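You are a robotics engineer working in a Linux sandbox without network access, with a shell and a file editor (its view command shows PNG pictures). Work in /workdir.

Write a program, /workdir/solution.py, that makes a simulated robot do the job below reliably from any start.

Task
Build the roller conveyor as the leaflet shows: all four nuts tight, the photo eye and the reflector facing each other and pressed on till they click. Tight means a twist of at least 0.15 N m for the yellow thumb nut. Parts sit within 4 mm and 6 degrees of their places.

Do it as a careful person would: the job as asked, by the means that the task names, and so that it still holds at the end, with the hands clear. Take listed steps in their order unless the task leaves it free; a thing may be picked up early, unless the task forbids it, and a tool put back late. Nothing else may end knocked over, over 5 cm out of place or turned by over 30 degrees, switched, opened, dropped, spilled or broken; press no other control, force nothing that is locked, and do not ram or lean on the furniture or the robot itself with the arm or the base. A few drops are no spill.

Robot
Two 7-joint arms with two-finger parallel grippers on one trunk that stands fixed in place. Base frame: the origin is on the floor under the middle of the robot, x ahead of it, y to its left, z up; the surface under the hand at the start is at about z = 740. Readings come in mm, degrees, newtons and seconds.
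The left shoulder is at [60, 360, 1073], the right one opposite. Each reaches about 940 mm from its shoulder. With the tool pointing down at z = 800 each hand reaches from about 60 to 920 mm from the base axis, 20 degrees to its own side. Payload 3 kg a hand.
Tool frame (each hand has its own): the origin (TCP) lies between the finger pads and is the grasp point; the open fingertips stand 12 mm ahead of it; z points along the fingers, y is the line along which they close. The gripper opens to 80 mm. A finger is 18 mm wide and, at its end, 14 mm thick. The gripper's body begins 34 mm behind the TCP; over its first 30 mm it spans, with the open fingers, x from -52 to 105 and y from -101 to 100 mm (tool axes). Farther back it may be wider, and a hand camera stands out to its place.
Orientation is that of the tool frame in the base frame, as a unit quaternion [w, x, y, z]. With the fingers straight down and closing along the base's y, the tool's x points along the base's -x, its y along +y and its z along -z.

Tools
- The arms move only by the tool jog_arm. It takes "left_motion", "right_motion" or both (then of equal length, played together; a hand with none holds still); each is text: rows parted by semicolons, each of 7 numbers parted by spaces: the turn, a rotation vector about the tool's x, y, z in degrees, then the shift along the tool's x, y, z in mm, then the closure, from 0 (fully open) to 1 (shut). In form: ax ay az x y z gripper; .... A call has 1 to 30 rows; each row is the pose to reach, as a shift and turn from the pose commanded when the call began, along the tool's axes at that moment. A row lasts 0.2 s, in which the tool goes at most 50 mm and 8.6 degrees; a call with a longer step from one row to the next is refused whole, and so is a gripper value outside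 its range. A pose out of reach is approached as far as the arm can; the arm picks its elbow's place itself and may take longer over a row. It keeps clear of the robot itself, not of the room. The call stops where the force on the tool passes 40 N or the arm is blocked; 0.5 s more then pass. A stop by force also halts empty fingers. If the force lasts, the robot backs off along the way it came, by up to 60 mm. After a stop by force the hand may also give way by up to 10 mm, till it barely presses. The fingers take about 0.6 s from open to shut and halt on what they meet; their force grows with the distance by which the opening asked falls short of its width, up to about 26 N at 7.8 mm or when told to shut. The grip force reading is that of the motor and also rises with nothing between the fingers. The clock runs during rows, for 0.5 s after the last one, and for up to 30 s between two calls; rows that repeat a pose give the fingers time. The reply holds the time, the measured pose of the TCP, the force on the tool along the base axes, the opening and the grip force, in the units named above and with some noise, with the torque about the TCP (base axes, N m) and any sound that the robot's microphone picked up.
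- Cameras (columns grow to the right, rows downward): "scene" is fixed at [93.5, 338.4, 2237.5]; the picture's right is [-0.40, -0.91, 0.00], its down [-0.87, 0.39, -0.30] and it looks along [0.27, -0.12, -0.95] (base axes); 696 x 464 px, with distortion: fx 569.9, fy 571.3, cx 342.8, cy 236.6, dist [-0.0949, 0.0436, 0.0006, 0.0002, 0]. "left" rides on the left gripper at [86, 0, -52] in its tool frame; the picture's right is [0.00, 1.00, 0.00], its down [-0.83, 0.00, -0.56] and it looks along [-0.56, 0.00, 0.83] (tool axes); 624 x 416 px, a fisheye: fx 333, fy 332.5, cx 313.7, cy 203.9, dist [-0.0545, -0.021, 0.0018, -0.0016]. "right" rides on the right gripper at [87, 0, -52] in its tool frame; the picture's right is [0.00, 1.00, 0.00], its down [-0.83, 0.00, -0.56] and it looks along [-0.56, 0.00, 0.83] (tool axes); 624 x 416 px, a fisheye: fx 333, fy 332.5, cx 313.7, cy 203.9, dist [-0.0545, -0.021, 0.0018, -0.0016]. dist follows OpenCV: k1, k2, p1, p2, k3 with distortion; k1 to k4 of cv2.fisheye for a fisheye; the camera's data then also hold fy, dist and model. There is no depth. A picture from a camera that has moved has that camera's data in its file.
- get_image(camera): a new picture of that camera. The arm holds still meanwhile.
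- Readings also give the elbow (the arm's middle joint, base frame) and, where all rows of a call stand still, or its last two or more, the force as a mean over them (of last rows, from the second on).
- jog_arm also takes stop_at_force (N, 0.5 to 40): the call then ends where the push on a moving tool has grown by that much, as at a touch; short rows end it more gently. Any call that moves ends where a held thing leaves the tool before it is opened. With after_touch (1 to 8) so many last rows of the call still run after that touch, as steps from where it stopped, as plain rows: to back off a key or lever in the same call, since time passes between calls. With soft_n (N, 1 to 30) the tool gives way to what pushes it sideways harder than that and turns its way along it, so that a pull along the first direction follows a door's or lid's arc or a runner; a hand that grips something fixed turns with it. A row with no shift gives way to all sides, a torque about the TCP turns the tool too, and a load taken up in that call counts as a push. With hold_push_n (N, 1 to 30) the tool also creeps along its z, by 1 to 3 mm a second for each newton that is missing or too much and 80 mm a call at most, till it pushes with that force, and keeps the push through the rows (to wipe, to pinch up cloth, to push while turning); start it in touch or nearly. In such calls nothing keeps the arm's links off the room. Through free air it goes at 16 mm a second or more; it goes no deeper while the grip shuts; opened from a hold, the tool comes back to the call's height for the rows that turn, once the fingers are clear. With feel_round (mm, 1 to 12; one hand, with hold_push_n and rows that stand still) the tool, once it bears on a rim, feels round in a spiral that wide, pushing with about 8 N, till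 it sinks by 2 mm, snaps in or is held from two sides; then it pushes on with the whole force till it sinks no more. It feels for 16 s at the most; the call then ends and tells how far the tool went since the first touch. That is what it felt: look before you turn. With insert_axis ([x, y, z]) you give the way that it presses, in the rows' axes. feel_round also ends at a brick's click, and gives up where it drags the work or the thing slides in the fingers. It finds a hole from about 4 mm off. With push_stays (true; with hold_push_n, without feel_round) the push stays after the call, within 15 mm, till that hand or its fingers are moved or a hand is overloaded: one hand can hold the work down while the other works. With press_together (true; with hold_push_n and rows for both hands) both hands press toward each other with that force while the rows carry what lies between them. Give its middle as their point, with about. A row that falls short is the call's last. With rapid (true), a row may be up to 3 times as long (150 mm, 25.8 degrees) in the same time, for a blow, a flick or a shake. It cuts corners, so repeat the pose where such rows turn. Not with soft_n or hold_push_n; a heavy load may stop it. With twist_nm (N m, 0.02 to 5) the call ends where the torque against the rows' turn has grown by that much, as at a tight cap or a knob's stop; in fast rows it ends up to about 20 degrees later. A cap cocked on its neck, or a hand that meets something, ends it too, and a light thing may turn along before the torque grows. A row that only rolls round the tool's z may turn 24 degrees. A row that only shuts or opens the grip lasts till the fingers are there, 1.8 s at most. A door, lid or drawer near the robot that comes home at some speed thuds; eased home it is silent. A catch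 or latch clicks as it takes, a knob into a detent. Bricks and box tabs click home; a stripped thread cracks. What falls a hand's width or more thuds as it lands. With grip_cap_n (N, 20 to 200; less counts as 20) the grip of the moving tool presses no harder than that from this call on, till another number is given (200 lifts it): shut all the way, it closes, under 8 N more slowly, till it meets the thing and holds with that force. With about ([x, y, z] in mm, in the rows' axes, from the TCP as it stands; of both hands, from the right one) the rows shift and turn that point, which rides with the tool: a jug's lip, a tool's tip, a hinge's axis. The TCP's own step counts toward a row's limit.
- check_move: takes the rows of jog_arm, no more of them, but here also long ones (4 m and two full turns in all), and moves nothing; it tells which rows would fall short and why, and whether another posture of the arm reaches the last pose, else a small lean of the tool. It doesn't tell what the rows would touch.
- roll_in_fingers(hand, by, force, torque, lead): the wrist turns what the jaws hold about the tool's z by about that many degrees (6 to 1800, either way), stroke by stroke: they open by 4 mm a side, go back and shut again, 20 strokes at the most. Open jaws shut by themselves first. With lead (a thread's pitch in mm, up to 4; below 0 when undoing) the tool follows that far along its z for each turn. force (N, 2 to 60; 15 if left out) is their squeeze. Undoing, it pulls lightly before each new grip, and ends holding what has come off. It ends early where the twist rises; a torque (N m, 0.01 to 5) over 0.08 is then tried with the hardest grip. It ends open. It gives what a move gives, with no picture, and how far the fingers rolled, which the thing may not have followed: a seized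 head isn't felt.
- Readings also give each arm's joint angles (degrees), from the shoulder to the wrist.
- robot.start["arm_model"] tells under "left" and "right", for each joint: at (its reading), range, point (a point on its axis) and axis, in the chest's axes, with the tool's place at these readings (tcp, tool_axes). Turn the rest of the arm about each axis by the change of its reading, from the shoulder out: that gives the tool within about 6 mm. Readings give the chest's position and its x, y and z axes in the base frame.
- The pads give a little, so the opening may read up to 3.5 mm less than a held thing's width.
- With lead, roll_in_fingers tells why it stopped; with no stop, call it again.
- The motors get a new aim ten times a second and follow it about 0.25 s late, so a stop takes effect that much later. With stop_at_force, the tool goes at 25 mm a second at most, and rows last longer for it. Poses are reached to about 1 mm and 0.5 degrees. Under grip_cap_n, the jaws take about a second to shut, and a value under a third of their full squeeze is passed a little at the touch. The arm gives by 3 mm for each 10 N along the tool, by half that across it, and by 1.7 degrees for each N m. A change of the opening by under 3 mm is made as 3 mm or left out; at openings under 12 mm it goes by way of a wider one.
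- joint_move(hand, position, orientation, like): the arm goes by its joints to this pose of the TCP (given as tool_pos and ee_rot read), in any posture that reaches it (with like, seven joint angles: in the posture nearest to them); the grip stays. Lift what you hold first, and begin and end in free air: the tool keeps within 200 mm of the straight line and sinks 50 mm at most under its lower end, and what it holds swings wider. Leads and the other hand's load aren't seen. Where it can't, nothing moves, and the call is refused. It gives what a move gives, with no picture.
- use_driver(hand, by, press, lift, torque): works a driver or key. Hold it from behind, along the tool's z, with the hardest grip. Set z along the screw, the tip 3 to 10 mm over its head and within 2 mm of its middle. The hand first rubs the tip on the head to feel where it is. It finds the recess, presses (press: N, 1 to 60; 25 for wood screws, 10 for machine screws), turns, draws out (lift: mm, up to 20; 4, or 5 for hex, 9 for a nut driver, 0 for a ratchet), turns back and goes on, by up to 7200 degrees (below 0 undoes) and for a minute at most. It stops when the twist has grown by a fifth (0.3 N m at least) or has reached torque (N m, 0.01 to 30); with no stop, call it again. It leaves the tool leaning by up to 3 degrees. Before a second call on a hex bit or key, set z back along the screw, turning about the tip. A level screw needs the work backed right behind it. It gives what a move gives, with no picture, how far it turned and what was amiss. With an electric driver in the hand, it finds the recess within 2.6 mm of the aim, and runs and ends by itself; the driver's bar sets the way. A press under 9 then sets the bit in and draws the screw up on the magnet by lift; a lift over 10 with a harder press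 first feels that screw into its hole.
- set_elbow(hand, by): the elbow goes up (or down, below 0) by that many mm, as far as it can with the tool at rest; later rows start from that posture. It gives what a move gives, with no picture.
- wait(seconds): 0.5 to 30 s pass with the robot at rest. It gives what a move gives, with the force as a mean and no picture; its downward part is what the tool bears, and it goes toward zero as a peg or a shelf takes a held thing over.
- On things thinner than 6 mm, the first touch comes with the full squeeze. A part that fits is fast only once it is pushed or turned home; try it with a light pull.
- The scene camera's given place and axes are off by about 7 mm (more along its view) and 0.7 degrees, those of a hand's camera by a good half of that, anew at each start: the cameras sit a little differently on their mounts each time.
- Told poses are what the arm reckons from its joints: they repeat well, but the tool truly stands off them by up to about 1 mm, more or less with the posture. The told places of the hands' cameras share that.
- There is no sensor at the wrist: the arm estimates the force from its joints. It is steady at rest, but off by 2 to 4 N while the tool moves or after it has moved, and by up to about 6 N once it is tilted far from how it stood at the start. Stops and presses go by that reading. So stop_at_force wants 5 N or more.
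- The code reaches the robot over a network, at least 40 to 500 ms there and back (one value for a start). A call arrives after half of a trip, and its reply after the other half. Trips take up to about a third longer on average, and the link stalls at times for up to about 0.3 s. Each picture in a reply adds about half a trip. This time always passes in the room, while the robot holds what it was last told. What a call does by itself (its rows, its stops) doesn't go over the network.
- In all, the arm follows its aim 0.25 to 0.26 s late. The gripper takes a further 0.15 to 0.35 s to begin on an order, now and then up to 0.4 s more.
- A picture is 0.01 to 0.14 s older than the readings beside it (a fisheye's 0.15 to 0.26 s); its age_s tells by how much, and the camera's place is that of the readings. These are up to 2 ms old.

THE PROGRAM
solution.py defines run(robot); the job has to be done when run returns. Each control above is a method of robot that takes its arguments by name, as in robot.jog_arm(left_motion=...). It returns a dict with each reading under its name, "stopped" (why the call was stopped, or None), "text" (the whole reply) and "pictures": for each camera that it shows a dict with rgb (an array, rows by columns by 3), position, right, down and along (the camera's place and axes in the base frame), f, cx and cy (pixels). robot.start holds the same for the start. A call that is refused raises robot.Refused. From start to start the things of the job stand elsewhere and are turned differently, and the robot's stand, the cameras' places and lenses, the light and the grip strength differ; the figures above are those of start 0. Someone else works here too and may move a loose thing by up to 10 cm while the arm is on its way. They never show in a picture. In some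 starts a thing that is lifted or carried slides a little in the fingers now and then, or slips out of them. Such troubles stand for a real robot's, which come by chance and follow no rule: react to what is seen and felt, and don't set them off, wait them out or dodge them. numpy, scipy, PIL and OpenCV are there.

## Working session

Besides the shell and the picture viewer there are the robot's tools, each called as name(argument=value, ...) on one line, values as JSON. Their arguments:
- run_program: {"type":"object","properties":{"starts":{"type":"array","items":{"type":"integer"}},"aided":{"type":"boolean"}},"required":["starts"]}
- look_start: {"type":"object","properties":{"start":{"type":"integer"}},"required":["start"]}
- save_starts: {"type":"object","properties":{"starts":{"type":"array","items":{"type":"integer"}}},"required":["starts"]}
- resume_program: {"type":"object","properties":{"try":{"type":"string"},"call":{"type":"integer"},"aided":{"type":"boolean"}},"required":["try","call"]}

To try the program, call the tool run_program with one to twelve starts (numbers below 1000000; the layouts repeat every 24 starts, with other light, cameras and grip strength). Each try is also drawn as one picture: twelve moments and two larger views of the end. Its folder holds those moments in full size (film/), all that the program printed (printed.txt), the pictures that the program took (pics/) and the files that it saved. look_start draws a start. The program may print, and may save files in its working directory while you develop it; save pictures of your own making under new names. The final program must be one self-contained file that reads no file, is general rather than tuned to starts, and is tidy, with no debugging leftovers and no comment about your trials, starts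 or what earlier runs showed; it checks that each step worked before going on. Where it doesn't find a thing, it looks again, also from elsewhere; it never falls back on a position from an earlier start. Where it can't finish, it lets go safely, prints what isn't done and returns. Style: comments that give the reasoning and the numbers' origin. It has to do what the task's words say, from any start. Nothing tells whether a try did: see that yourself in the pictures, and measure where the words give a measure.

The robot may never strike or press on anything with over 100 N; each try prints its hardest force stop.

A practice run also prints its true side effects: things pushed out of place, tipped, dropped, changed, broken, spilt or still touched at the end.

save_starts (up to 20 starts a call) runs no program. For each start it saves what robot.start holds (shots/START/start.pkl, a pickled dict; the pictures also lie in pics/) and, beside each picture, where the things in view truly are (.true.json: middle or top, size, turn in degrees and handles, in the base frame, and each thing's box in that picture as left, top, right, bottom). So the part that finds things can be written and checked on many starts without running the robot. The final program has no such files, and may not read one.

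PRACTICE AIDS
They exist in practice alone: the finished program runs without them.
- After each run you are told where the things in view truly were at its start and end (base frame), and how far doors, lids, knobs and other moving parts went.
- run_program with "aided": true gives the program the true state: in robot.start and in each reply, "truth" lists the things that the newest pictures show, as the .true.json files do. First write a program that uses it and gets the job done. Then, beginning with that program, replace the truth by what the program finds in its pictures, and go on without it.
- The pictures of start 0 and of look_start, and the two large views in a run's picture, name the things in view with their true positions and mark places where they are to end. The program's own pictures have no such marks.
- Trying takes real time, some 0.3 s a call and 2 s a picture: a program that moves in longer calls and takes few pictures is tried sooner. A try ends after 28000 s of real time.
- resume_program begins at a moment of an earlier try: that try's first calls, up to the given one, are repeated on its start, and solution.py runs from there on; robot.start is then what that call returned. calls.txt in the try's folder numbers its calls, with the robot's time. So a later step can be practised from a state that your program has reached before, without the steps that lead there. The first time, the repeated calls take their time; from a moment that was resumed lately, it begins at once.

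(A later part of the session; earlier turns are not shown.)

```bash
cd /workdir; cat src/40_plate.py src/45_shapes.py src/50_parts.py
```

```text
def darkness(grey, size):
    """How much darker than its surroundings each spot narrower than `size` pixels is, from 0 to 1."""
    around = cv2.morphologyEx(grey, cv2.MORPH_CLOSE, np.ones((size, size), np.uint8))
    return np.clip(1 - grey / np.maximum(around, 25), 0, 1)


def find_plate(view):
    """The plate's pose by sliding its hole pattern over a top view, and the share of holes that fit."""
    xs, ys = np.arange(-330.0, 330), np.arange(-480.0, 480)
    grey = view.rgb.astype(np.float32).mean(2)

    def holes_on(frame):
        uv = view.project(sheet(frame, xs, ys))
        return (np.minimum(darkness(view.sample(grey, uv), 9), 0.4) * view.inside(uv)).astype(np.float32)

    # The grid's spectrum gives its turn and its apparent pitch, and so the plate's distance.
    frame = pose((630, 0, BENCH + PLATE_LEVEL))
    spectrum = np.abs(np.fft.fft2(holes_on(frame), (2048, 2048)))
    yaw, scale = np.meshgrid(np.arange(-40, 40, 0.1), np.arange(0.9, 1.1, 0.002))
    wave = 2048 / (PITCH * scale) * np.exp(1j * np.radians(yaw))
    power = np.prod([ndimage.map_coordinates(spectrum, [w.real, w.imag], order=1, mode="grid-wrap")
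                     for w in (wave, wave * 1j)], 0)
    k = power.argmax()
    level = view.eye[2] + (frame[2, 3] - view.eye[2]) / scale.flat[k]
    frame = pose((630, 0, level), rot(Z, yaw.flat[k]))
    pattern = np.zeros((221, 385), np.float32)
    for x in HOLE_X:
        pattern[int(round(110 + x)), np.round(192 + HOLE_Y).astype(int)] = 1
    # A hole is darker than the sheet half a pitch beside it; shadows and edges cancel out this way.
    pattern = cv2.GaussianBlur(pattern - np.roll(pattern, (6, 6), (0, 1)), (0, 0), 1.0)
    score = cv2.matchTemplate(holes_on(frame), pattern, cv2.TM_CCORR)
    i, j = np.unravel_index(score.argmax(), score.shape)
    plate = register(view, frame @ pose((xs[i + 110], ys[j + 192], 0)))[0]
    if plate is None:
        return None, 0.0
    # The grid repeats, so the match may be whole holes off. The right shift is the one in which
    # holes show just where the bars would not hide them.
    spots = sheet(plate, (np.arange(23) - 11) * PITCH, (np.arange(36) - 17.5) * PITCH)
    middle = view.sample(grey, view.project(spots))
    beside = [view.sample(grey, view.project(spots + plate[:3, :2] @ d)) for d in ((6, 0), (-6, 0), (0, 6), (0, -6))]
    hole = (middle < 0.8 * np.min(beside, 0)) * 2.0 - 1
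    hole *= view.inside(view.project(spots))
    choices = []
    for i in range(9):
        for j in range(9):
            T = plate @ pose(((i - 4) * PITCH, (j - 4) * PITCH, 0))
            seen = ~frame_boxes().moved(T).hide(view.eye, spots[i:i + 15, j:j + 28] + 2 * Z)
            choices.append(((hole[i:i + 15, j:j + 28] * seen).sum() / 420, T))
    score, plate = max(choices, key=lambda c: c[0])
    return plate, score


def register(view, plate):
    """Where the plate is in this view, to about 0.1 mm, given its pose within a third of a pitch.

    Returns the pose and the number of holes it rests on, or (None, 0)."""
    cell = 25
    steps = (np.arange(cell) - cell // 2) * PITCH / cell
    xs, ys = (HOLE_X[:, None] + steps).ravel(), (HOLE_Y[:, None] + steps).ravel()
    holes = sheet(np.eye(4), HOLE_X, HOLE_Y).reshape(-1, 3)
    grey = view.rgb.astype(np.float32).mean(2)
    u, v = np.meshgrid(steps, steps, indexing="ij")
    border = np.maximum(np.abs(u), np.abs(v)) > 4.6

    def cells(image):
        return image.reshape(15, cell, 28, cell).transpose(0, 2, 1, 3).reshape(-1, cell, cell)

    change = np.zeros(6)
    for attempt in range(4):
        T = plate @ nudge(change)
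        uv = view.project(sheet(T, xs, ys))
        top = view.sample(grey, uv)
        seen = cells(view.inside(uv)).all((1, 2))
        if seen.sum() < 20:
            return None, 0
        if attempt == 0:
            mean = cells(darkness(top, 17))[seen].mean(0)
            change[:2] = [np.angle((mean * np.exp(2j * np.pi * w / PITCH)).sum()) * PITCH / (2 * np.pi) for w in (u, v)]
            continue
        patch = cells(top)
        bright = np.maximum(np.median(patch[:, border], 1), 20)[:, None, None]
        dark = 1 - patch / bright
        weight = np.clip(dark - 0.2, 0, 0.4) * ~border
        total = weight.sum((1, 2)) + 1e-6
        du, dv = (weight * u).sum((1, 2)) / total, (weight * v).sum((1, 2)) / total
        area = total / 0.4 * (PITCH / cell) ** 2
        # Only whole holes on a clean piece of sheet count: a half hidden one would seem displaced.
        good = seen & (area > 9) & (area < 34) & (np.percentile(np.abs(dark[:, border]), 96, 1) < 0.22)
        if good.sum() < 14:
            return None, 0
        found = view.project(apply(T, holes + np.c_[du, dv, 0 * du]))[good]

        def error(c):
            # The weak pull toward the given pose only matters where few holes are seen.
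            return np.r_[(view.project(apply(plate @ nudge(c), holes[good])) - found).ravel(), c[:3] / 15, c[3:] / 1.5]

        fit = least_squares(error, change, loss="cauchy", f_scale=0.4)
        change = fit.x
        count = int((norm(fit.fun[:-6].reshape(-1, 2)) < 0.6).sum())
    return (plate @ nudge(change), count) if count >= 14 else (None, 0)


def fit_mount(sightings):
    """The plate's pose and the camera's error on its mount, from (camera pose, plate as it seemed) pairs.

    The scales are the scatter of single sightings and, for the mount, what the task says of it."""
    def plate(x):
        return pose(x[:3], rot(Z, x[3]))

    def error(x):
        misses = [inv(plate(x)) @ T @ nudge(x[4:]) @ inv(T) @ seen for T, seen in sightings]
        misses = [np.r_[M[:3, 3] / 0.3, turn_vector(M[:3, :3]) / 0.1] for M in misses]
        return np.r_[np.ravel(misses), (x[2] - BENCH - PLATE_LEVEL) / 2, x[4:] / [3, 3, 7, 0.3, 0.3, 0.3]]

    first = sightings[0][1]
    x = least_squares(error, np.r_[first[:3, 3], heading(first[:3, 0]), np.zeros(6)], loss="soft_l1").x
    return plate(x), nudge(x[4:])
class Prism:
    """A convex piece of a part: its face planes, and sample points on its edges and faces."""

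    def __init__(self, outline, low, high, colour, T=np.eye(4)):
        a = np.c_[outline, np.zeros(len(outline))]
        b = np.roll(a, -1, 0)
        side = np.cross(b - a, Z) / norm(b - a)[:, None]
        edges, faces = [], []           # (point, tangent, one face's normal, the other's), (point, normal)

        def steps(length, spacing):
            n = max(int(length / spacing), 1)
            return (np.arange(n) + 0.5) / n

        marks = np.diff(np.r_[0, np.cumsum(norm(b - a))] // 3)      # about one edge point in 3 mm all round
        for i, n in enumerate(side):
            length = norm(b[i] - a[i])
            if high - low > 1:
                edges += [(a[i] + Z * (low + s * (high - low)), Z, side[i - 1], n) for s in steps(high - low, 3)]
                if length > 5 or (i % 3 == 0 and len(a) > 8):
                    faces += [(a[i] + t * (b[i] - a[i]) + Z * (low + s * (high - low)), n)
                              for s in steps(high - low, 5) for t in steps(length, 5)]
            for z, cap in ((low, -Z), (high, Z)) if marks[i] or high - low < 1 else ():
                edges += [(a[i] + t * (b[i] - a[i]) + z * Z, (b[i] - a[i]) / length, n, cap) for t in steps(length, 3)]
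        corner, span = a.min(0), a.max(0) - a.min(0)
        for p in (corner + span * (s, t, 0) for s in steps(span[0], 4) for t in steps(span[1], 4)):
            if (((p - a) * side).sum(1) < -1).all():
                faces += [(p + low * Z, -Z), (p + high * Z, Z)]
        self.edges, self.faces = np.array(edges) @ T[:3, :3].T, np.array(faces).reshape(-1, 2, 3) @ T[:3, :3].T
        self.edges[:, 0] += T[:3, 3]
        self.faces[:, 0] += T[:3, 3]
        self.normals = np.vstack([side, -Z, Z]) @ T[:3, :3].T
        self.offsets = np.r_[(side * a).sum(1), -low, high] + self.normals @ T[:3, 3]
        self.colour = colour
        middle, half = T @ pose(corner + span / 2 + Z * (low + high) / 2), (span + Z * (high - low)) / 2
        # Two crossed boxes cover a thick drum more closely than one.
        cuts = [(1, 0.71, 1), (0.71, 1, 1)] if len(a) > 8 and half[0] > 9 and half[2] > 2 else [(1, 1, 1)]
        self.boxes = Boxes((middle, half * cut) for cut in cuts if half.min() > 0.5)

    def hides(self, eye, points):
        room, rate = self.offsets - 0.02 - self.normals @ eye, (points - eye) @ self.normals.T + 1e-9
        t = room / rate
        enter, leave = np.where(rate < 0, t, 0).max(1), np.where(rate > 0, t, 9).min(1)
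        return (enter < leave) & (enter < 0.999)


def block(xs, ys, zs, colour, bevel=0.0):
    corners = np.array([(xs[0], ys[0]), (xs[1], ys[0]), (xs[1], ys[1]), (xs[0], ys[1])], float)
    if bevel:
        corners = [c + bevel * unit(corners[(i + d) % 4] - c) for i, c in enumerate(corners) for d in (-1, 1)]
    return Prism(corners, *zs, colour)


def drum(radius, axis, span, colour, at=(0, 0, 0)):
    angle = np.arange(30) * np.pi / 15
    R = np.eye(3) if axis is Z else rot(Y, 90)
    return Prism(radius * np.c_[np.cos(angle), np.sin(angle)], *span, colour, pose(at, R))


class Shape:
    """A part's form as prisms. Those thinner than a millimetre are marks on it, such as the mouth of a hole."""

    def __init__(self, *pieces):
        self.pieces = pieces
        self.boxes = sum((p.boxes for p in pieces), Boxes())
        self.edges = np.vstack([p.edges for p in pieces])
        self.faces = np.vstack([p.faces for p in pieces])
        self.edge_colour = np.concatenate([np.full(len(p.edges), p.colour) for p in pieces])
        self.face_colour = np.concatenate([np.full(len(p.faces), p.colour) for p in pieces])

    def open_to(self, view, T, points, screens):
        eye = apply(inv(T), view.eye)
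        seen = view.sees(apply(T, points) + 0.8 * unit(view.eye - T[:3, 3]), screens)
        for piece in self.pieces:
            seen &= ~piece.hides(eye, points)
        return seen

    def outline(self, view, T, screens):
        """The edge points that show: place, outward direction in the picture, and the colour inside the rim."""
        p, tangent, one, other = self.edges.transpose(1, 0, 2)
        toward = unit(apply(inv(T), view.eye) - p)
        a, b = (one * toward).sum(1), (other * toward).sum(1)
        rim = (a > 0) != (b > 0)
        crease = (np.minimum(a, b) > 0.25) & ((one * other).sum(1) < 0.5)
        keep = np.flatnonzero(rim | crease)
        keep = keep[self.open_to(view, T, p[keep], screens)]
        uv = view.project(apply(T, p[keep]))
        along = unit(view.project(apply(T, p[keep] + 0.1 * tangent[keep])) - uv)
        normal = along[:, ::-1] * (1, -1)
        outward = view.project(apply(T, p[keep] + 0.1 * (one + other)[keep])) - uv
        normal *= np.sign((normal * outward).sum(1) + 1e-12)[:, None]
        return p[keep], normal, self.edge_colour[keep] * rim[keep]

    def exposure(self, view, T, screens):
        """The share of the part's near side that the picture shows."""
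        p, n = self.faces.transpose(1, 0, 2)
        facing = p[(unit(apply(inv(T), view.eye) - p) * n).sum(1) > 0.3]
        return self.open_to(view, T, facing, screens).mean()

    def likeness(self, views, T, screens=None, alone=False):
        """How well the part's colours show where it would be (0 to 1); `alone`: and not all round it too."""
        found, colours = [np.zeros(0)], [np.zeros(0, int)]
        for view in views:
            p, n = self.faces.transpose(1, 0, 2)
            keep = np.flatnonzero(((unit(apply(inv(T), view.eye) - p) * n).sum(1) > 0.3) & (self.face_colour != ANY))
            keep = keep[self.open_to(view, T, p[keep], screens)]
            for colour in set(self.face_colour[keep]):
                mine = p[keep[self.face_colour[keep] == colour]]
                found.append(view.sample(view.tint[colour], view.project(apply(T, mine))[None])[0])
                colours.append(np.full(len(mine), colour))
            if alone:
                p, normal, colour = self.outline(view, T, screens)
                main = self.pieces[0].colour
                beyond = view.project(apply(T, p)) + normal * 3 * view.focal / norm(view.eye - T[:3, 3])
                if (colour == main).any():
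                    found.append(1 - view.sample(view.tint[main], beyond[None, colour == main])[0])
                    colours.append(np.full(len(found[-1]), ANY))
        found, colours = np.concatenate(found), np.concatenate(colours)
        if not len(found):
            return 0.0
        # Small patches of another colour, like the lens, tell a part's ends apart, so they count for more.
        weight = 1 / np.sqrt(np.bincount(colours)[colours] + 5)
        return float(found @ weight / weight.sum())


def fit(shape, T, views, doubt, axes=np.eye(3), screens=None, trust=0.0):
    """Moves a shape from the pose T till its edges lie on those of the pictures.

    doubt is how far T may be off along and about `axes` (mm, degrees; 0 holds it fixed). Returns the
    pose and how well it shows there (0 to 1), by the share of edge points that found an edge and by
    the colours. Shade and glare change colours, so the more trust that it is there, the less they count."""
    doubt = np.array(doubt, float)
    free = np.flatnonzero(doubt)
    centre = pose(T[:3, 3], axes)
    dice = np.random.default_rng(0)

    def posed(x):
        change = np.zeros(6)
        change[free] = x * doubt[free]
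        return centre @ nudge(change) @ inv(centre) @ T

    x, share = np.zeros(len(free)), 0.0
    for width in (1.0, 0.3, 0.0, 0.0):
        traces = [(view, *shape.outline(view, posed(x), screens)) for view in views]
        traces = [t for t in traces if len(t[1]) > 3]
        if sum(len(t[1]) for t in traces) < 12:
            return T, 0.0
        here, near = posed(x), [posed(x + 0.01 * e) for e in np.eye(len(x))]
        slopes = np.vstack([np.stack([((view.project(apply(N, p)) - view.project(apply(here, p))) * normal).sum(1)
                                      for N in near], 1) for view, p, normal, _ in traces]) / 0.01
        reach = int(np.clip(2.5 * width * np.percentile(norm(slopes), 90), 4, 60))
        strength, evidence = (np.vstack(e) for e in zip(*(
            across_edges(view, view.project(apply(here, p)), normal, colour, reach) for view, p, normal, colour in traces)))
        rows = np.arange(len(slopes))
        if width:
            # A random search that narrows round its best guesses is not caught by a stray edge nearby.
            step, spread = np.zeros(len(x)), np.full(len(x), width)
            for _ in range(5):
                blur = max(0.25 * np.median(norm(slopes * spread)), 0.6)
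                profile = ndimage.gaussian_filter1d(evidence, 2 * blur, axis=1) * np.sqrt(1 + blur * blur)
                tries = step + spread * dice.standard_normal((500, len(x)))
                at = np.clip(np.rint(2 * (tries @ slopes.T + reach)).astype(int), 0, 4 * reach)
                score = profile[rows, at].mean(1) - 0.004 * ((x + tries) ** 2).sum(1)
                best = tries[np.argsort(-score)[:20]]
                step, spread = best[:6].mean(0), 0.3 * spread + 0.8 * best.std(0)
        else:
            offsets = np.arange(-2 * reach, 2 * reach + 1) / 2
            peak = np.clip((strength * np.exp(-offsets ** 2 / 8)).argmax(1), 3, len(offsets) - 4)
            hill = strength[rows[:, None], peak[:, None] + np.arange(-3, 4)]
            hill = np.maximum(hill - 0.5 * hill.max(1, keepdims=True), 1e-6)
            miss = offsets[peak] + hill @ np.arange(-3, 4) / 2 / hill.sum(1)
            sure, step = np.clip(evidence[rows, peak], 0, 1), np.zeros(len(x))
            for _ in range(6):
                # Neighbouring points err together, so each counts as if it were good to only 2 pixels.
                weight = sure / (1 + ((miss - slopes @ step) / 0.6) ** 2) / 4
                step = np.linalg.solve(slopes.T @ (weight[:, None] * slopes) + np.eye(len(x)), slopes.T @ (weight * miss) - x)
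            share = float(((np.abs(miss - slopes @ step) < 1.2) & (sure > 0.2)).mean())
        x = x + step
    return posed(x), np.sqrt(share * (trust + (1 - trust) * shape.likeness(views, posed(x), screens)))


def across_edges(view, uv, normal, colours, reach):
    """On lines across the edge points, in half pixels: the picture's slope, and the evidence for this edge."""
    lines = uv[:, None] + np.arange(-2 * reach - 3, 2 * reach + 4)[:, None] / 2 * normal[:, None]
    rgb = view.sample(view.smooth, lines)
    strength = norm(rgb[:, 4:-2] - rgb[:, 2:-4])
    evidence = strength / (strength + 0.05 * (norm(rgb[:, 3:-3]) + 60))
    for colour in set(colours) - {ANY}:
        mine = colours == colour
        tint = view.sample(view.tint[colour], lines[mine])
        evidence[mine] = 0.7 * evidence[mine] + 0.6 * (tint[:, :-6] - tint[:, 6:])
    return strength, evidence * view.inside(lines[:, 3:-3])
UPRIGHT = np.eye(3)


class Kind:
    """A sort of part.

    rests: the turns in which it can lie; twins: the turns that leave it looking the same;
    bulk: the half sizes of its body without pins or tabs; grips: (the hand's pose in the part's
    frame, the width between the pads, a cost, whether the part can be mounted in this grip);
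    rise: how far over its seat it is clear of the frame; push: the force that seats it."""

    def __init__(self, name, count, colour, shape, rests, twins=(UPRIGHT,), bulk=(), grips=(), rise=0.0, push=0.0):
        self.name, self.count, self.colour, self.shape, self.rests = name, count, colour, shape, rests
        self.twins = np.array([pose(R=R) for R in twins])
        self.bulk, self.rise, self.push = np.array(bulk, float), rise, push
        self.grips, self.widths, self.costs, self.mounts = (np.array([grip[i] for grip in grips]) for i in range(4))
        self.corners = np.vstack([apply(B, half * CORNERS) for B, half in shape.boxes.items])

    def lying(self, R, x=0.0, y=0.0, level=BENCH):
        return pose((x, y, level - (self.corners @ R[2]).min()), R)


PITCHES = (0, -15, 15, -30, 30, -45, 45)
END_FOR_END = (UPRIGHT, rot(Z, 180))


def roller(name, count, colour):
    ends = [drum(radius, X, sorted((s * a, s * b)), tint)
            for s in (-1, 1) for radius, a, b, tint in ((10.4, 40, 43, BLACK), (3, 43, 56.5, ANY))]
    # With the TCP 5 mm over the axle the fingers just pass between two rollers in their slots.
    grips = [(pose((x, 0, z), hand_down(0, pitch)), 22, (x / 35) ** 2 + (z - 5) / 4, True)
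             for x in (0, -14, 14, -28, 28) for z in (5, 7) for pitch in PITCHES]
    return Kind(name, count, colour, Shape(drum(11, X, (-40, 40), colour), *ends), [UPRIGHT],
                [rot(X, roll) @ R for roll in (0, -8, 8, -15, 15) for R in END_FOR_END], (43, 11, 11), grips, 17, 6)


def sensor(name, colour, shape, face, thickness):
    """The sensors lie on their sides and stand on the posts, so the hand takes them at a slant."""
    def around(centre, R, width, cost, mounts):
        return [(pose(centre, R @ rot(Y, pitch)) @ pose((0, 0, -9)), width, cost, mounts) for pitch in range(0, 360, 15)]

    grips = []
    for R in END_FOR_END:
        for z, cost in ((4.5, 0), (9, 0.4)):
            grips += around((face, 0, z), R @ rot(Z, 90), thickness, cost, True)
            grips += around((0, 0, z), R, 24, cost, True)
    for R in (rot(X, 90), rot(X, -90)):
        grips += around((0, 0, 0), R, 42, 0.5, False)
    rests = [rot(Y, 90) @ rot(Z, turn) for turn in (90, -90, 0, 180)] + [UPRIGHT, rot(X, 180)]
    return Kind(name, 1, colour, shape, rests, bulk=(12 + 2 * face, 12, 21), grips=grips, rise=15, push=15)


# The parts as measured in close pictures. Long ones lie along their x; the two sensors stand along
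# their z and look along their x.
BLUE_ROLLER, GREY_ROLLER = roller("blue roller", 2, BLUE), roller("grey roller", 6, GREY)
RAIL = Kind(
    "guide rail", 2, WHITE,
    Shape(block((-148, 148), (-7, 7), (-8, 8), WHITE),
          *(drum(3.7, Z, (z - 0.1, z + 0.1), ANY, (x, 0, 0)) for x in (-114, 114) for z in (-8, 8))),
    [UPRIGHT, rot(X, 90)], END_FOR_END, (148, 7, 8),
    # Held off its middle toward the camera, the rail shows its near hole in the picture.
    [(pose((x, 0, 9), hand_down(0, pitch)), 14, ((x + 30) / 35) ** 2, x < 0 and abs(pitch) < 20)
     for x in (-38, -54, -70, 0) for pitch in PITCHES], 28, 8)
NUT = Kind(
    "thumb nut", 4, YELLOW,
    Shape(drum(11.9, Z, (-3, 8), YELLOW), drum(8, Z, (-8, -3), ANY), drum(3.1, Z, (8, 8.1), ANY)),
    [UPRIGHT, rot(X, 180), rot(Y, 90)], [rot(Z, yaw) for yaw in range(0, 360, 10)], (12.3, 12.3, 8),
    [(pose((0, 0, z), hand_down(0, pitch)), 24.6, (z - 7) / 4, pitch == 0) for z in (7, 9.5) for pitch in PITCHES + (-10, 10, -20, 20, -25, 25)], 13, 5)
STOP = Kind(
    "end stop", 1, RED,
    Shape(block((-45, 45), (-10, 10), (-23.7, 23.7), RED),
          *(block(xs, (-4, 4), (-12.9, 3.4), RED) for xs in ((-58, -45), (45, 58)))),
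    [UPRIGHT, rot(X, 90), rot(X, 180)], END_FOR_END, (45, 10, 23.7),
    [(pose((x, 0, 17), hand_down(0, pitch)), 20, (x / 20) ** 2, abs(x) < 20 and abs(pitch) < 20)
     for x in (0, -16, 16, -32, 32) for pitch in PITCHES], 18, 15)
EYE = sensor("photo eye", BLACK, Shape(
    block((-11.8, 11.8), (-11.6, 11.6), (-20.8, 20), BLACK, 1.2), drum(9, X, (11.8, 16), RED, (0, 0, 7))), 2.1, 27.8)
REFLECTOR = sensor("reflector", ORANGE, Shape(
    block((-11.8, 11.8), (-11.6, 11.6), (-20.8, -11), ORANGE, 1.2), block((-6.6, 6.8), (-11.6, 11.6), (-11, 20), ORANGE, 0.8),
    block((6.8, 7.1), (-10, 10), (-7.5, 19), GREY)), 0.2, 13.7)
TRAY = Kind("tray", 2, WOOD, Shape(block((-90, 90), (-39, 39), (-4, 4), WOOD)), [UPRIGHT])
TRAY_PEGS = Boxes(box((-80, 80), ys, (4, 9)) for ys in ((-37, -25), (25, 37)))
ROLLERS, SENSORS = (BLUE_ROLLER, GREY_ROLLER), (REFLECTOR, EYE)
PARTS = (RAIL, STOP, REFLECTOR, NUT, BLUE_ROLLER, GREY_ROLLER, EYE)


class Thing:
    def __init__(self, kind, T):
        self.kind, self.T = kind, T
        self.misses = 0         # failed tries to take it; each asks for more room at the next
        self.sought = False     # whether it has been looked for since it was lost

    def boxes(self):
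        return (self.kind.shape.boxes + (TRAY_PEGS if self.kind is TRAY else Boxes())).moved(self.T)


def all_boxes(things):
    return sum((thing.boxes() for thing in things), Boxes())


def leaflet_steps(blue_slots, reflector_side):
    """Steps 2 to 7 of the leaflet: for each sort of part its seats in the frame, in working order."""
    # Each grey roller goes next to one that is in, so that few have to pass between two neighbours.
    grey_slots = sorted(set(range(8)) - set(blue_slots), key=lambda i: min(abs(i - j) for j in blue_slots))
    middle = np.mean(STUD_Y)

    def post(side):
        return [pose((side * POST_X, POST_Y, POST_SEAT + 21), rot(Z, 90 + 90 * side))]

    return [(BLUE_ROLLER, [pose((0, SLOT_Y[i], AXLE)) for i in blue_slots]),
            (GREY_ROLLER, [pose((0, SLOT_Y[i], AXLE)) for i in grey_slots]),
            (RAIL, [pose((x, middle, BAR_TOP + 8), rot(Z, 90)) for x in (BAR_X, -BAR_X)]),
            (NUT, [pose((x, y, BAR_TOP + 24)) for x in (BAR_X, -BAR_X) for y in STUD_Y]),
            (STOP, [pose((0, STOP_Y, STOP_SEAT + 23.7))]),
            (REFLECTOR, post(reflector_side)), (EYE, post(-reflector_side))]
```

```bash
cd /workdir; cat src/55_search.py src/60_planner.py
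```

```text
class Chart:
    """The pictures laid over one another on a level, in the frame's axes, to search for outlines in."""
    STEP = 2.0

    def __init__(self, views, plate, level, xs, ys, screens):
        self.xs, self.ys = np.arange(*xs, self.STEP), np.arange(*ys, self.STEP)
        self.frame = pose((*plate[:2, 3], level), plate[:3, :3])
        points = sheet(self.frame, self.xs, self.ys)
        self.layers = []
        for view in views:
            toward = view.eye - points
            # A steep, near view shows a thing best and displaces its top least.
            weight = view.sees(points, screens) * (toward[..., 2] / norm(toward)) ** 6 * (400 / toward[..., 2]) ** 2
            self.layers.append((view, view.project(points), weight.astype(np.float32)))
        self.weight = sum(layer[2] for layer in self.layers)

    def shows(self, *colours):
        """From 1 where one of the colours shows to -1 where none does; 0 where nothing was seen."""
        total = sum(weight * view.sample(np.minimum(sum(view.tint[c] for c in colours), 1), uv)
                    for view, uv, weight in self.layers)
        return (2 * total - self.weight) / (self.weight + 1e-3)

    def peaks(self, image, stencil, reach, yaws, count, least):
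        """The poses at which stencil(x, y) fits the image best, with their scores."""
        grid = np.arange(-reach, reach + 1, self.STEP)
        best, turn = np.full(image.shape, -9, np.float32), np.zeros(image.shape)
        for yaw in yaws:
            kernel = stencil(*(sheet(np.eye(4), grid, grid) @ rot(Z, yaw)).transpose(2, 0, 1)[:2])
            score = cv2.filter2D(image, -1, kernel.astype(np.float32), borderType=cv2.BORDER_CONSTANT)
            turn[score > best] = yaw
            best = np.maximum(best, score)
        tops = np.argwhere((best == ndimage.maximum_filter(best, 9)) & (best > least))
        tops = sorted(map(tuple, tops), key=lambda k: -best[k])[:count]
        return [self.frame @ pose((self.xs[i], self.ys[j], 0), rot(Z, turn[i, j])) for i, j in tops]


def patch(length, width):
    """A stencil for a patch of this size that stands apart; a perfect fit scores 1."""
    def stencil(x, y):
        out = np.maximum(np.abs(x) - length / 2, np.abs(y) - width / 2)
        inside, around = out < -1, (out > 3) & (out < 9)
        return 0.65 * inside / inside.sum() - 0.35 * around / around.sum()
    return stencil


def best_views(views, point, screens, count=3):
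    def merit(view):
        toward = view.eye - point
        around = point + 14 * np.array([X, -X, Y, -Y, Z])
        return view.sees(around, screens).mean() ** 3 * (toward[2] / norm(toward)) ** 2 / norm(toward)
    ranked = sorted(((merit(view), i) for i, view in enumerate(views)), reverse=True)
    return [views[i] for m, i in ranked[:count] if m > 0.08 * ranked[0][0]]


def laid_flat(kind, T):
    """The pose T set squarely on the bench or on a tray, or None if it leans or lies at another height."""
    up = max((T[:3, :3] @ rest[2] for rest in kind.rests), key=lambda up: up[2])
    for level in (BENCH, BENCH + 8):
        flat = kind.lying(rot(np.cross(up, Z), np.degrees(1)) @ T[:3, :3], *T[:2, 3], level)
        if norm(up[:2]) < 0.045 and abs(flat[2, 3] - T[2, 3]) < 3:
            return flat
    return None


def settle_on(kind, T, views, screens, doubt=4.0, trust=0.0):
    """Fits a loose thing near the pose T. Returns its pose and how well it shows there (0 to 1)."""
    axes = level_frame(T)[:3, :3]
    spin = 0 if kind is NUT and abs(T[2, 2]) > 0.9 else min(25 * doubt / np.abs(kind.corners).max(), 12)
    flat = laid_flat(kind, T)
    # Height and tilt show only in two views or more. A roller often has an end on a tray.
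    if flat is None or kind in ROLLERS and len(views) > 1:
        free = 3 if len(views) > 1 else 0.5
        T, score = fit(kind.shape, T, views, [doubt, doubt, free, 0 if kind in ROLLERS else free, free, spin], axes, screens, trust)
        flat = laid_flat(kind, T)
        if flat is None:
            return T, score
    return fit(kind.shape, flat, views, [doubt, doubt, 0.3, 0, 0, spin], axes, screens, trust)


def recognise(kind, spot, views, screens):
    """The best pose of this kind of thing at a spot that the chart suggests, and its score."""
    views = best_views(views, spot[:3, 3], screens)
    if not views:
        return spot, 0.0
    yaws = range(0, 360, 20) if kind in SENSORS else (0, 180) if kind is STOP else (0,)
    levels = (BENCH, BENCH + 8) if kind in ROLLERS else (BENCH,)
    guesses = [kind.lying(spot[:3, :3] @ rot(Z, yaw) @ rest, *spot[:2, 3], level)
               for rest in kind.rests for yaw in yaws for level in levels]
    if len(guesses) > 8:
        guesses = sorted(guesses, key=lambda T: -kind.shape.likeness(views[:2], T, screens, alone=True))[:8]
    fits = [settle_on(kind, T, views, screens) for T in guesses]
    return max(fits, key=lambda f: f[1] + 0.02 * (abs(f[0][2] @ np.r_[kind.rests[0][2], 0]) > 0.9))


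def likely_spots(chart, kind, taken, count):
    """Where the chart shows a patch of this kind's size and colour, apart from the boxes that are taken."""
    length, width = np.abs(kind.rests[0] @ np.ptp(kind.corners, axis=0))[:2]
    length = 88 if kind is STOP or kind in ROLLERS else length      # without pins and tabs
    yaws = (0,) if kind is NUT else np.arange(0, 180, min(500 / length, 15))
    image, points = chart.shows(kind.colour), sheet(chart.frame, chart.xs, chart.ys)
    for B, half in taken.items:
        covered = (np.abs((points - B[:3, 3]) @ B[:3, :3]) < half + 3 + 20 * np.abs(B[2, :3])).all(-1)
        image[covered] = 0 if kind is TRAY else -0.3                # a tray may go on under the things
    return chart.peaks(image, patch(length, width), 2 * int(np.hypot(length, width) / 4) + 12, yaws, count, 0.3)


LEAFLET = Shape(block((0, 2), (-210.5, 210.5), (0, 297), WHITE))        # an A3 sheet, leaning back 28 degrees


def find_leaflet(chart, views, screens):
    """The leaflet's pose, by its lower edge: white behind it, and bench before it and beside it."""
    def stencil(x, y):
        inside = (np.abs(y) < 208) & (x > 1) & (x < 14)
        around = ((np.abs(y) < 208) & (x < -1) & (x > -9)) | ((np.abs(np.abs(y) - 228) < 14) & (np.abs(x) < 14))
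        return 0.5 * inside / inside.sum() - 0.5 * around / around.sum()

    fits = [fit(LEAFLET, pose((*spot[:2, 3], BENCH), spot[:3, :3] @ rot(Y, LEAFLET_LEAN)), views,
                [3, 6, 0, 0, 0.3, 1.2], screens=screens, trust=1)
            for spot in chart.peaks(chart.shows(WHITE, GREY), stencil, 246, np.arange(-35, 36, 1.0), 2, 0.4)]
    T, score = max(fits, key=lambda f: f[1], default=(None, 0))
    return T if score > 0.7 else None


def read_leaflet(view, leaflet):
    """From the panel FROM ABOVE: the slots of the blue rollers, and the side (x) of the reflector's post.

    The panel draws the frame at 0.345 of its size, and its four yellow nuts serve as marks."""
    def on_panel(x, y, shift):
        drawn = np.stack(np.broadcast_arrays(0, 0.345 * y - 135.2, 0.345 * x + 46.7), -1)
        return apply(leaflet, drawn + shift)

    def colour_at(image, points):
        return view.sample(image, view.project(points)) * view.sees(points)

    shifts = np.array(list(product([0], np.arange(-12, 12.1, 0.5), np.arange(-8, 8.1, 0.5))))
    nuts = np.array([(x + a, y + b) for x in (-BAR_X, BAR_X) for y in STUD_Y for a, b in ((7, 0), (-7, 0), (0, 7), (0, -7))])
    shade = shades(view.rgb) - view.neutral
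    blueness = shade[..., 1] - shade[..., 0]
    marks = -colour_at(blueness, on_panel(*nuts.T, shifts[:, None])).clip(-1, 0).reshape(-1, 4, 4).mean(2)
    k = marks.sum(1).argmax()
    slots = colour_at(blueness, on_panel(np.arange(-30, 31, 5.0), SLOT_Y[:, None], shifts[k])).mean(1)
    posts = colour_at(blueness, on_panel(np.array([[-POST_X], [POST_X]]), POST_Y + np.arange(-6, 7, 3.0), shifts[k])).mean(1)
    order = np.argsort(-slots)
    if marks[k].min() < 0.25 or slots[order[1]] - slots[order[2]] < 0.25 or abs(posts[0] - posts[1]) < 0.3:
        return None
    return sorted(order[:2]), 1 if posts[1] < posts[0] else -1
PARK = {"left": pose((380, 420, 1100), hand_down(0, -10)), "right": pose((380, -370, 1100), hand_down(0, -10))}
GROUND = Boxes([box((-2000, 2000), (-2000, 2000), (BENCH - 200, BENCH))])
COLUMNS = Boxes(box((-100, 150), (y - 90, y + 90), (BENCH, 1160)) for y in (-360, 360))      # under the shoulders
FINGER_PLAY = 6.0       # the least by which the fingers open wider than a part that they come down on


class Site:
    """What is known of the bench and the things on it."""

    def __init__(self):
        self.plate = self.bench = None
        self.loose, self.mounted = [], []
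        # Until they are found, the frame counts as a layer all over the bench and the leaflet as its far part.
        self.frame = Boxes([box((0, 1200), (-900, 900), (BENCH, 860))])
        self.tall = Boxes([box((780, 1200), (-900, 900), (BENCH, 1005))])
        self.walls = Boxes()
        self.lost = []          # things that have gone from their places
        self.doubts = []        # spots round which things may not lie as they are noted

    def things(self, *but):
        return self.frame + self.tall + all_boxes(t for t in self.loose + self.mounted if t not in but)

    def obstacles(self, *but):
        return self.things(*but) + self.walls + COLUMNS

    def around(self, arm, below=15):
        """What an arm's links may meet: the tall things, and the other arm where it waits, with some room below."""
        other = PARK["right" if arm.side == "left" else "left"]
        return self.tall + self.walls + Boxes([box((-330, 115), (-110, 110), (-below, 330))]).moved(pose(other[:3, 3]))

    def on_bench(self, points, margin):
        T, half = self.bench
        return (np.abs(apply(inv(T), points))[..., :2] < half[:2] - margin).all(-1)

    def strike_off(self, thing):
        self.loose.remove(thing)
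        self.lost.append(thing)
        thing.sought = False

    def note(self, thing):
        """Adds a find. If one of its kind has gone, this is taken to be that one, with its failures."""
        lost = [other for other in self.lost if other.kind is thing.kind]
        if lost:
            former = min(lost, key=lambda other: apart(other.T, thing.T)[0])
            self.lost.remove(former)
            thing.misses = former.misses
        self.loose.append(thing)

    def has_room(self, kind, T):
        """Whether a thing can have its middle there: on the bench, and not within another thing."""
        others = all_boxes(t for t in self.loose + self.mounted if (t.kind is TRAY) == (kind is TRAY))
        return self.on_bench(T[:3, 3], 0) and others.gap(T[:3, 3]) > 4

    def missing(self):
        return {kind: kind.count - sum(t.kind is kind for t in self.loose + self.mounted) for kind in PARTS + (TRAY,)}


Carry = namedtuple("Carry", "cost thing arm width take target")     # take: the hand's pose; target: the part's
Push = namedtuple("Push", "cost thing arm start stroke")


class Planner:
    """Chooses grips and pushes. Everything stands on the bench, so a free pose is free from above too."""

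    def __init__(self, site, arms):
        self.site, self.arms = site, arms
        self.dice = np.random.default_rng(0)

    def effort(self, arm, poses):
        """A cost for the arm's posture at each pose; infinite where it doesn't reach or has no room."""
        costs = np.full(len(poses), np.inf)
        near = np.flatnonzero(norm(poses[:, :3, 3] - 207 * poses[:, :3, 2] - arm.kin.shoulder) < 830)
        if len(near):
            q, reached = arm.kin.solve(poses[near])
            # An arm that worked under the other one could not rise from there.
            costs[near] = np.where(reached & (arm.kin.gap(q, self.site.around(arm, 360)) > 10), arm.kin.strain(q), np.inf)
        return costs

    def holds(self, kind, T, obstacles, usable=True, least=1.5, seated=False):
        """For each arm and each of the kind's grips: the cost of holding a part at the pose T, and the hand's pose."""
        H = T @ kind.twins[:, None] @ kind.grips
        cost = np.where((lean(H) < 62) & usable, kind.costs + (lean(H) / 45) ** 2, np.inf)
        own = kind.shape.boxes.moved(T) + GROUND
        for width in set(kind.widths):
            mine = np.isfinite(cost) & (kind.widths == width)
            # The seats leave little room by design, but there the hand's place is known best.
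            hand = hand_boxes(width + (2 if seated else FINGER_PLAY))
            room = hand.clearance(H[mine], obstacles, 8.0)
            free = room > (0.5 if seated else least)
            free[free] = hand.clearance(H[mine][free], own, 2.0) > (0.5 if seated else 1.4)
            cost[mine] += np.where(free, (0.5 if seated else 3) * (1 - room / 8) ** 2, np.inf)
        some, grips, result = np.isfinite(cost), np.arange(len(kind.grips)), {}
        for arm in self.arms:
            total = cost.copy()
            total[some] += self.effort(arm, H[some])
            result[arm] = total.min(0), H[total.argmin(0), grips]
        return result

    def seat_holds(self, kind, seat):
        return self.holds(kind, self.site.plate @ seat, self.site.obstacles(), kind.mounts, seated=True)

    def takes(self, thing, T, obstacles):
        return self.holds(thing.kind, T, obstacles, least=1.5 + min(thing.misses, 4))

    def link(self, thing, takes, puts):
        """The cheapest way to take a thing and put it down with one arm in one grip, or None."""
        costs = np.array([takes[arm][0] + puts[arm][0] - thing.kind.costs for arm in self.arms])
        a, k = self.choose(costs, thing)
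        if not np.isfinite(costs[a, k]):
            return None
        take, put = takes[self.arms[a]][1][k], puts[self.arms[a]][1][k]
        return Carry(costs[a, k] + thing.misses, thing, self.arms[a], thing.kind.widths[k], take, put @ inv(take) @ thing.T)

    def choose(self, costs, thing):
        """The cheapest arm and way; after failures partly by chance, so that the same is not tried for ever."""
        luck = self.dice.random(costs.shape) + self.dice.random((len(costs), 1))
        return np.unravel_index((costs + max(thing.misses - 1, 0) * luck).argmin(), costs.shape)

    def worth(self, thing, T, obstacles, seat=None):
        """The cost of taking a thing at the pose T, and of mounting it: 5 more if that needs a change of grip."""
        takes = self.takes(thing, T, obstacles)
        taking = min(costs.min() for costs, _ in takes.values())
        direct = self.link(thing, takes, seat) if seat else None
        return min(direct.cost if direct else np.inf, taking + (5 if seat else 0))

    def free_places(self, kind, obstacles, away_from=None):
        """Spot by spot, the best first: the poses in which a part could lie there on the open bench."""
        site = self.site
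        spots = sheet(pose((*site.plate[:2, 3], BENCH + 5), site.plate[:3, :3]),
                      np.arange(-300, 301, 15.0), np.arange(-510, 511, 15.0)).reshape(-1, 3)
        spots = spots[site.on_bench(spots, 45) & (away_from.boxes().gap(spots) > 150 if away_from else True)]
        room = obstacles.gap(spots)
        # Open ground is best, and near the frame both arms reach.
        merit = np.where(room > 32, np.minimum(room, 75) / 25 - norm(spots - site.plate[:3, 3]) / 200, -np.inf)
        rests = kind.rests[:2] + [UPRIGHT] if kind in SENSORS else kind.rests[:1]
        yaws = range(0, 30 if kind is NUT else 360 if kind in SENSORS else 180, 30)
        while np.isfinite(merit).any():
            spot = spots[merit.argmax()]
            merit[norm(spots - spot) < 60] = -np.inf
            poses = np.array([kind.lying(site.plate[:3, :3] @ rot(Z, yaw) @ rest, *spot[:2]) for rest, yaw in product(rests, yaws)])
            free = kind.shape.boxes.clearance(poses, obstacles) > 15
            if away_from:
                free &= kind.shape.boxes.clearance(poses, away_from.boxes(), 141.0) > 140
            yield [T for T in poses[free] if site.on_bench(apply(T, kind.corners), 25).all()]

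    def set_aside(self, thing, seat=None, away_from=None):
        """Carries a thing to a free spot: one from which it can be mounted, or one out of another's way."""
        kind, obstacles = thing.kind, self.site.obstacles(thing)
        takes = self.takes(thing, thing.T, obstacles)
        usable = np.isfinite(np.minimum(*(costs for costs, _ in takes.values())))
        best = None
        for tried, poses in zip(range(14 * usable.any()), self.free_places(kind, obstacles, away_from)):
            if best and best.cost < 4 + tried:
                break
            for T in poses:
                carry = self.link(thing, takes, self.holds(kind, T, obstacles, usable, 4.0))
                if not carry or (best and carry.cost > best.cost):
                    continue
                onward = self.link(thing, self.holds(kind, T, obstacles, least=5.0), seat) if seat else None
                if onward or not seat:
                    best = cheapest([best, carry._replace(cost=carry.cost + (onward.cost if onward else 0))])
        return best

    def resting_place(self, arm):
        """A pose on the open bench into which the arm can bring its load as it holds it now."""
        thing, obstacles = arm.load, self.site.obstacles(arm.load)
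        hand = hand_boxes(arm.width + FINGER_PLAY)
        for poses in self.free_places(thing.kind, obstacles):
            targets = (np.reshape(poses, (-1, 1, 4, 4)) @ thing.kind.twins).reshape(-1, 4, 4)
            hands = targets @ inv(arm.grip)
            costs = self.effort(arm, hands) + (lean(hands) / 30) ** 2
            costs[(hand.clearance(hands, obstacles, 6.0) < 5) | (hand.clearance(hands, GROUND, 1.0) < 0.5)] = np.inf
            # After a failure some spots are passed over, as an unseen thing may lie in the best one.
            if costs.min(initial=np.inf) < 6 and self.dice.random() * (1 + thing.misses) < 1.5:
                return targets[costs.argmin()]
        return thing.T

    def pushes(self, thing, T, obstacles):
        """For each side of a part at the pose T, the pushes that are free, from the shortest to the longest."""
        kind, hand, least = thing.kind, hand_boxes(0), 1.0 + 0.5 * min(thing.misses, 3)
        lengths = np.array([12, 24, 36, 50, 65, 80, 100, 120, 145, 170, 200.0])
        own = kind.shape.boxes.moved(T) + GROUND
        for yaw in range(0, 360, 45 if kind is NUT else 90):
            D = level_frame(T) @ pose(R=rot(Z, yaw))
            way = D[:3, 0]
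            # The part may graze things on its way, as it may do already where it lies.
            places = np.array([shifted(T, length * way) for length in np.r_[0, lengths]])
            room = kind.shape.boxes.clearance(places, obstacles, 1.0)
            free = (room[1:] > min(room[0], 0) - 2.5) & [self.site.on_bench(apply(P, kind.corners), 20).all() for P in places[1:]]
            if not free[0]:
                continue
            starts, costs = pushing_poses(*(kind.bulk if kind is NUT else np.abs(D[:3, :3].T @ T[:3, :3]) @ kind.bulk).round(1))
            starts = D @ starts
            good = hand.clearance(starts, obstacles, 2.6) > least
            good[good] = hand.clearance(starts[good], own, 1.1) > 1
            good[good] = hand.clearance(shifted_all(starts[good], 3 * way), own, 0.0) > -0.5
            starts, costs = starts[good], costs[good]
            efforts = np.array([self.effort(arm, starts) for arm in self.arms])
            best = np.argsort(costs + efforts.min(0))[:40]
            starts, costs, efforts = starts[best], costs[best], efforts[:, best]
            room, side = hand.clearance(starts, obstacles, 6.0), []
            for length in lengths[:np.cumprod(free).sum()]:
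                ends = shifted_all(starts, (length + 3) * way)
                room = np.minimum(room, hand.clearance(ends, obstacles, 6.0))
                efforts = np.maximum(efforts, [self.effort(arm, ends) for arm in self.arms])
                total = np.where(room > least, costs + efforts + 2 * (1 - room / 6) ** 2 + length / 80, np.inf)
                if not np.isfinite(total).any():
                    break
                a, k = self.choose(total, thing)
                side.append(Push(total[a, k] + thing.misses, thing, self.arms[a], starts[k], (length + 3) * way))
            yield side

    def free_by_pushing(self, thing, T, obstacles, seat=None, depth=1):
        """The first of at most `depth` pushes after which the thing can be gripped, or None."""
        options = []
        for side in self.pushes(thing, T, obstacles):
            for push in side if depth == 1 else side[::-3]:
                there = shifted(T, push.stroke - 3 * unit(push.stroke))
                if depth == 1:
                    rest = self.worth(thing, there, obstacles, seat)
                else:
                    rest = (self.free_by_pushing(thing, there, obstacles, seat, depth - 1) or [np.inf])[0]
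                options.append(push._replace(cost=push.cost + rest))
                if rest < 2:
                    break
        return cheapest(options)

    def next_move(self, things, seat_pose):
        """What to do next to get one of the things into the seat, and whether that move mounts it."""
        site = self.site
        seat = self.seat_holds(things[0].kind, seat_pose)
        direct = cheapest(self.link(t, self.takes(t, t.T, site.obstacles(t)), seat) for t in things)
        if direct and direct.cost < 7:
            return direct, True
        move = cheapest(self.set_aside(t, seat) for t in things)
        if not move or move.cost > 9:
            pushes = [self.free_by_pushing(t, t.T, site.obstacles(t), seat) for t in things]
            # A push has to bring a gain, or a thing might go to and fro.
            move = cheapest([move] + [p for p in pushes if p and p.cost < self.worth(p.thing, p.thing.T, site.obstacles(p.thing), seat)])
        if direct and (not move or direct.cost < move.cost + 3):
            return direct, True
        return move, False

    def precaution(self, kind, seats):
        """A move that frees a thing which would be boxed in once the parts of this step are in their seats."""
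        site = self.site
        later = site.obstacles(*(t for t in site.loose if t.kind is not TRAY)) + all_boxes(Thing(kind, site.plate @ S) for S in seats)
        for thing in site.loose:
            if thing.kind is not TRAY and not self.obtainable(thing, later):
                move = self.set_aside(thing) or self.free_by_pushing(thing, thing.T, site.obstacles(thing))
                if move:
                    return move
        return None

    def obtainable(self, thing, obstacles):
        return np.isfinite(self.worth(thing, thing.T, obstacles)) or self.free_by_pushing(thing, thing.T, obstacles)

    def make_room(self, things):
        """A move for things that can be neither gripped nor pushed free as they lie."""
        site = self.site
        pairs = [(thing.boxes().clearance(np.eye(4)[None], other.boxes(), 200.0)[0], thing, other)
                 for thing in things for other in site.loose if other is not thing and other.kind is not TRAY]
        pairs = [pair[1:] for pair in sorted(pairs, key=lambda pair: pair[0]) if pair[0] < 130]
        for thing, other in pairs:
            move = self.obtainable(thing, site.obstacles(thing, other)) and self.set_aside(other, away_from=thing)
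            if move:
                return move
        move = None
        for thing in things:
            move = move or self.free_by_pushing(thing, thing.T, site.obstacles(thing), depth=2)
        for thing, other in pairs:
            move = move or self.set_aside(other, away_from=thing)
        for _, other in pairs:
            if not np.isfinite(self.worth(other, other.T, site.obstacles(other))):
                move = move or self.free_by_pushing(other, other.T, site.obstacles(other))
        return move


@cache
def pushing_poses(length, width, height):
    """Poses of the shut hand 3 mm behind a box of these half sizes, to push it along x, with their costs."""
    pads = np.array(list(product(np.linspace(-9, 9, 13), np.linspace(-14, 14, 15), np.linspace(-7, 12, 20))))
    slants = (0, -10, 10, -20, 20, -30, 30, -40, 40)
    poses, costs = [], []
    for yaw, sideways, forward in product(range(0, 360, 90), slants[:7], slants):
        R = rot(X, sideways) @ rot(Y, forward) @ hand_down(yaw)
        points = pads @ R.T
        # The least depth still clears the plate behind a rail; pushed higher up than it is long, a part tips.
        for depth in (d for d in (3.3, 6.5, 9.2, 17, 32) if 2 < 2 * height - d < 2 * length):
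            up = height - depth - points[:, 2].min()
            low = points[points[:, 2] + up < height]
            front = low[low[:, 0] > low[:, 0].max() - 1, 1]
            if np.ptp(front) > min(10, width):          # pushed at one point, it would turn
                poses.append(pose((-length - 3 - low[:, 0].max(), -(front.min() + front.max()) / 2, up), R))
                costs.append((sideways / 25) ** 2 + (forward / 40) ** 2 + 4 / depth)
    return np.array(poses).reshape(-1, 4, 4), np.array(costs)


def cheapest(moves):
    return min((move for move in moves if move and np.isfinite(move.cost)), key=lambda move: move.cost, default=None)


def shifted_all(poses, d):
    return pose(d) @ poses
```

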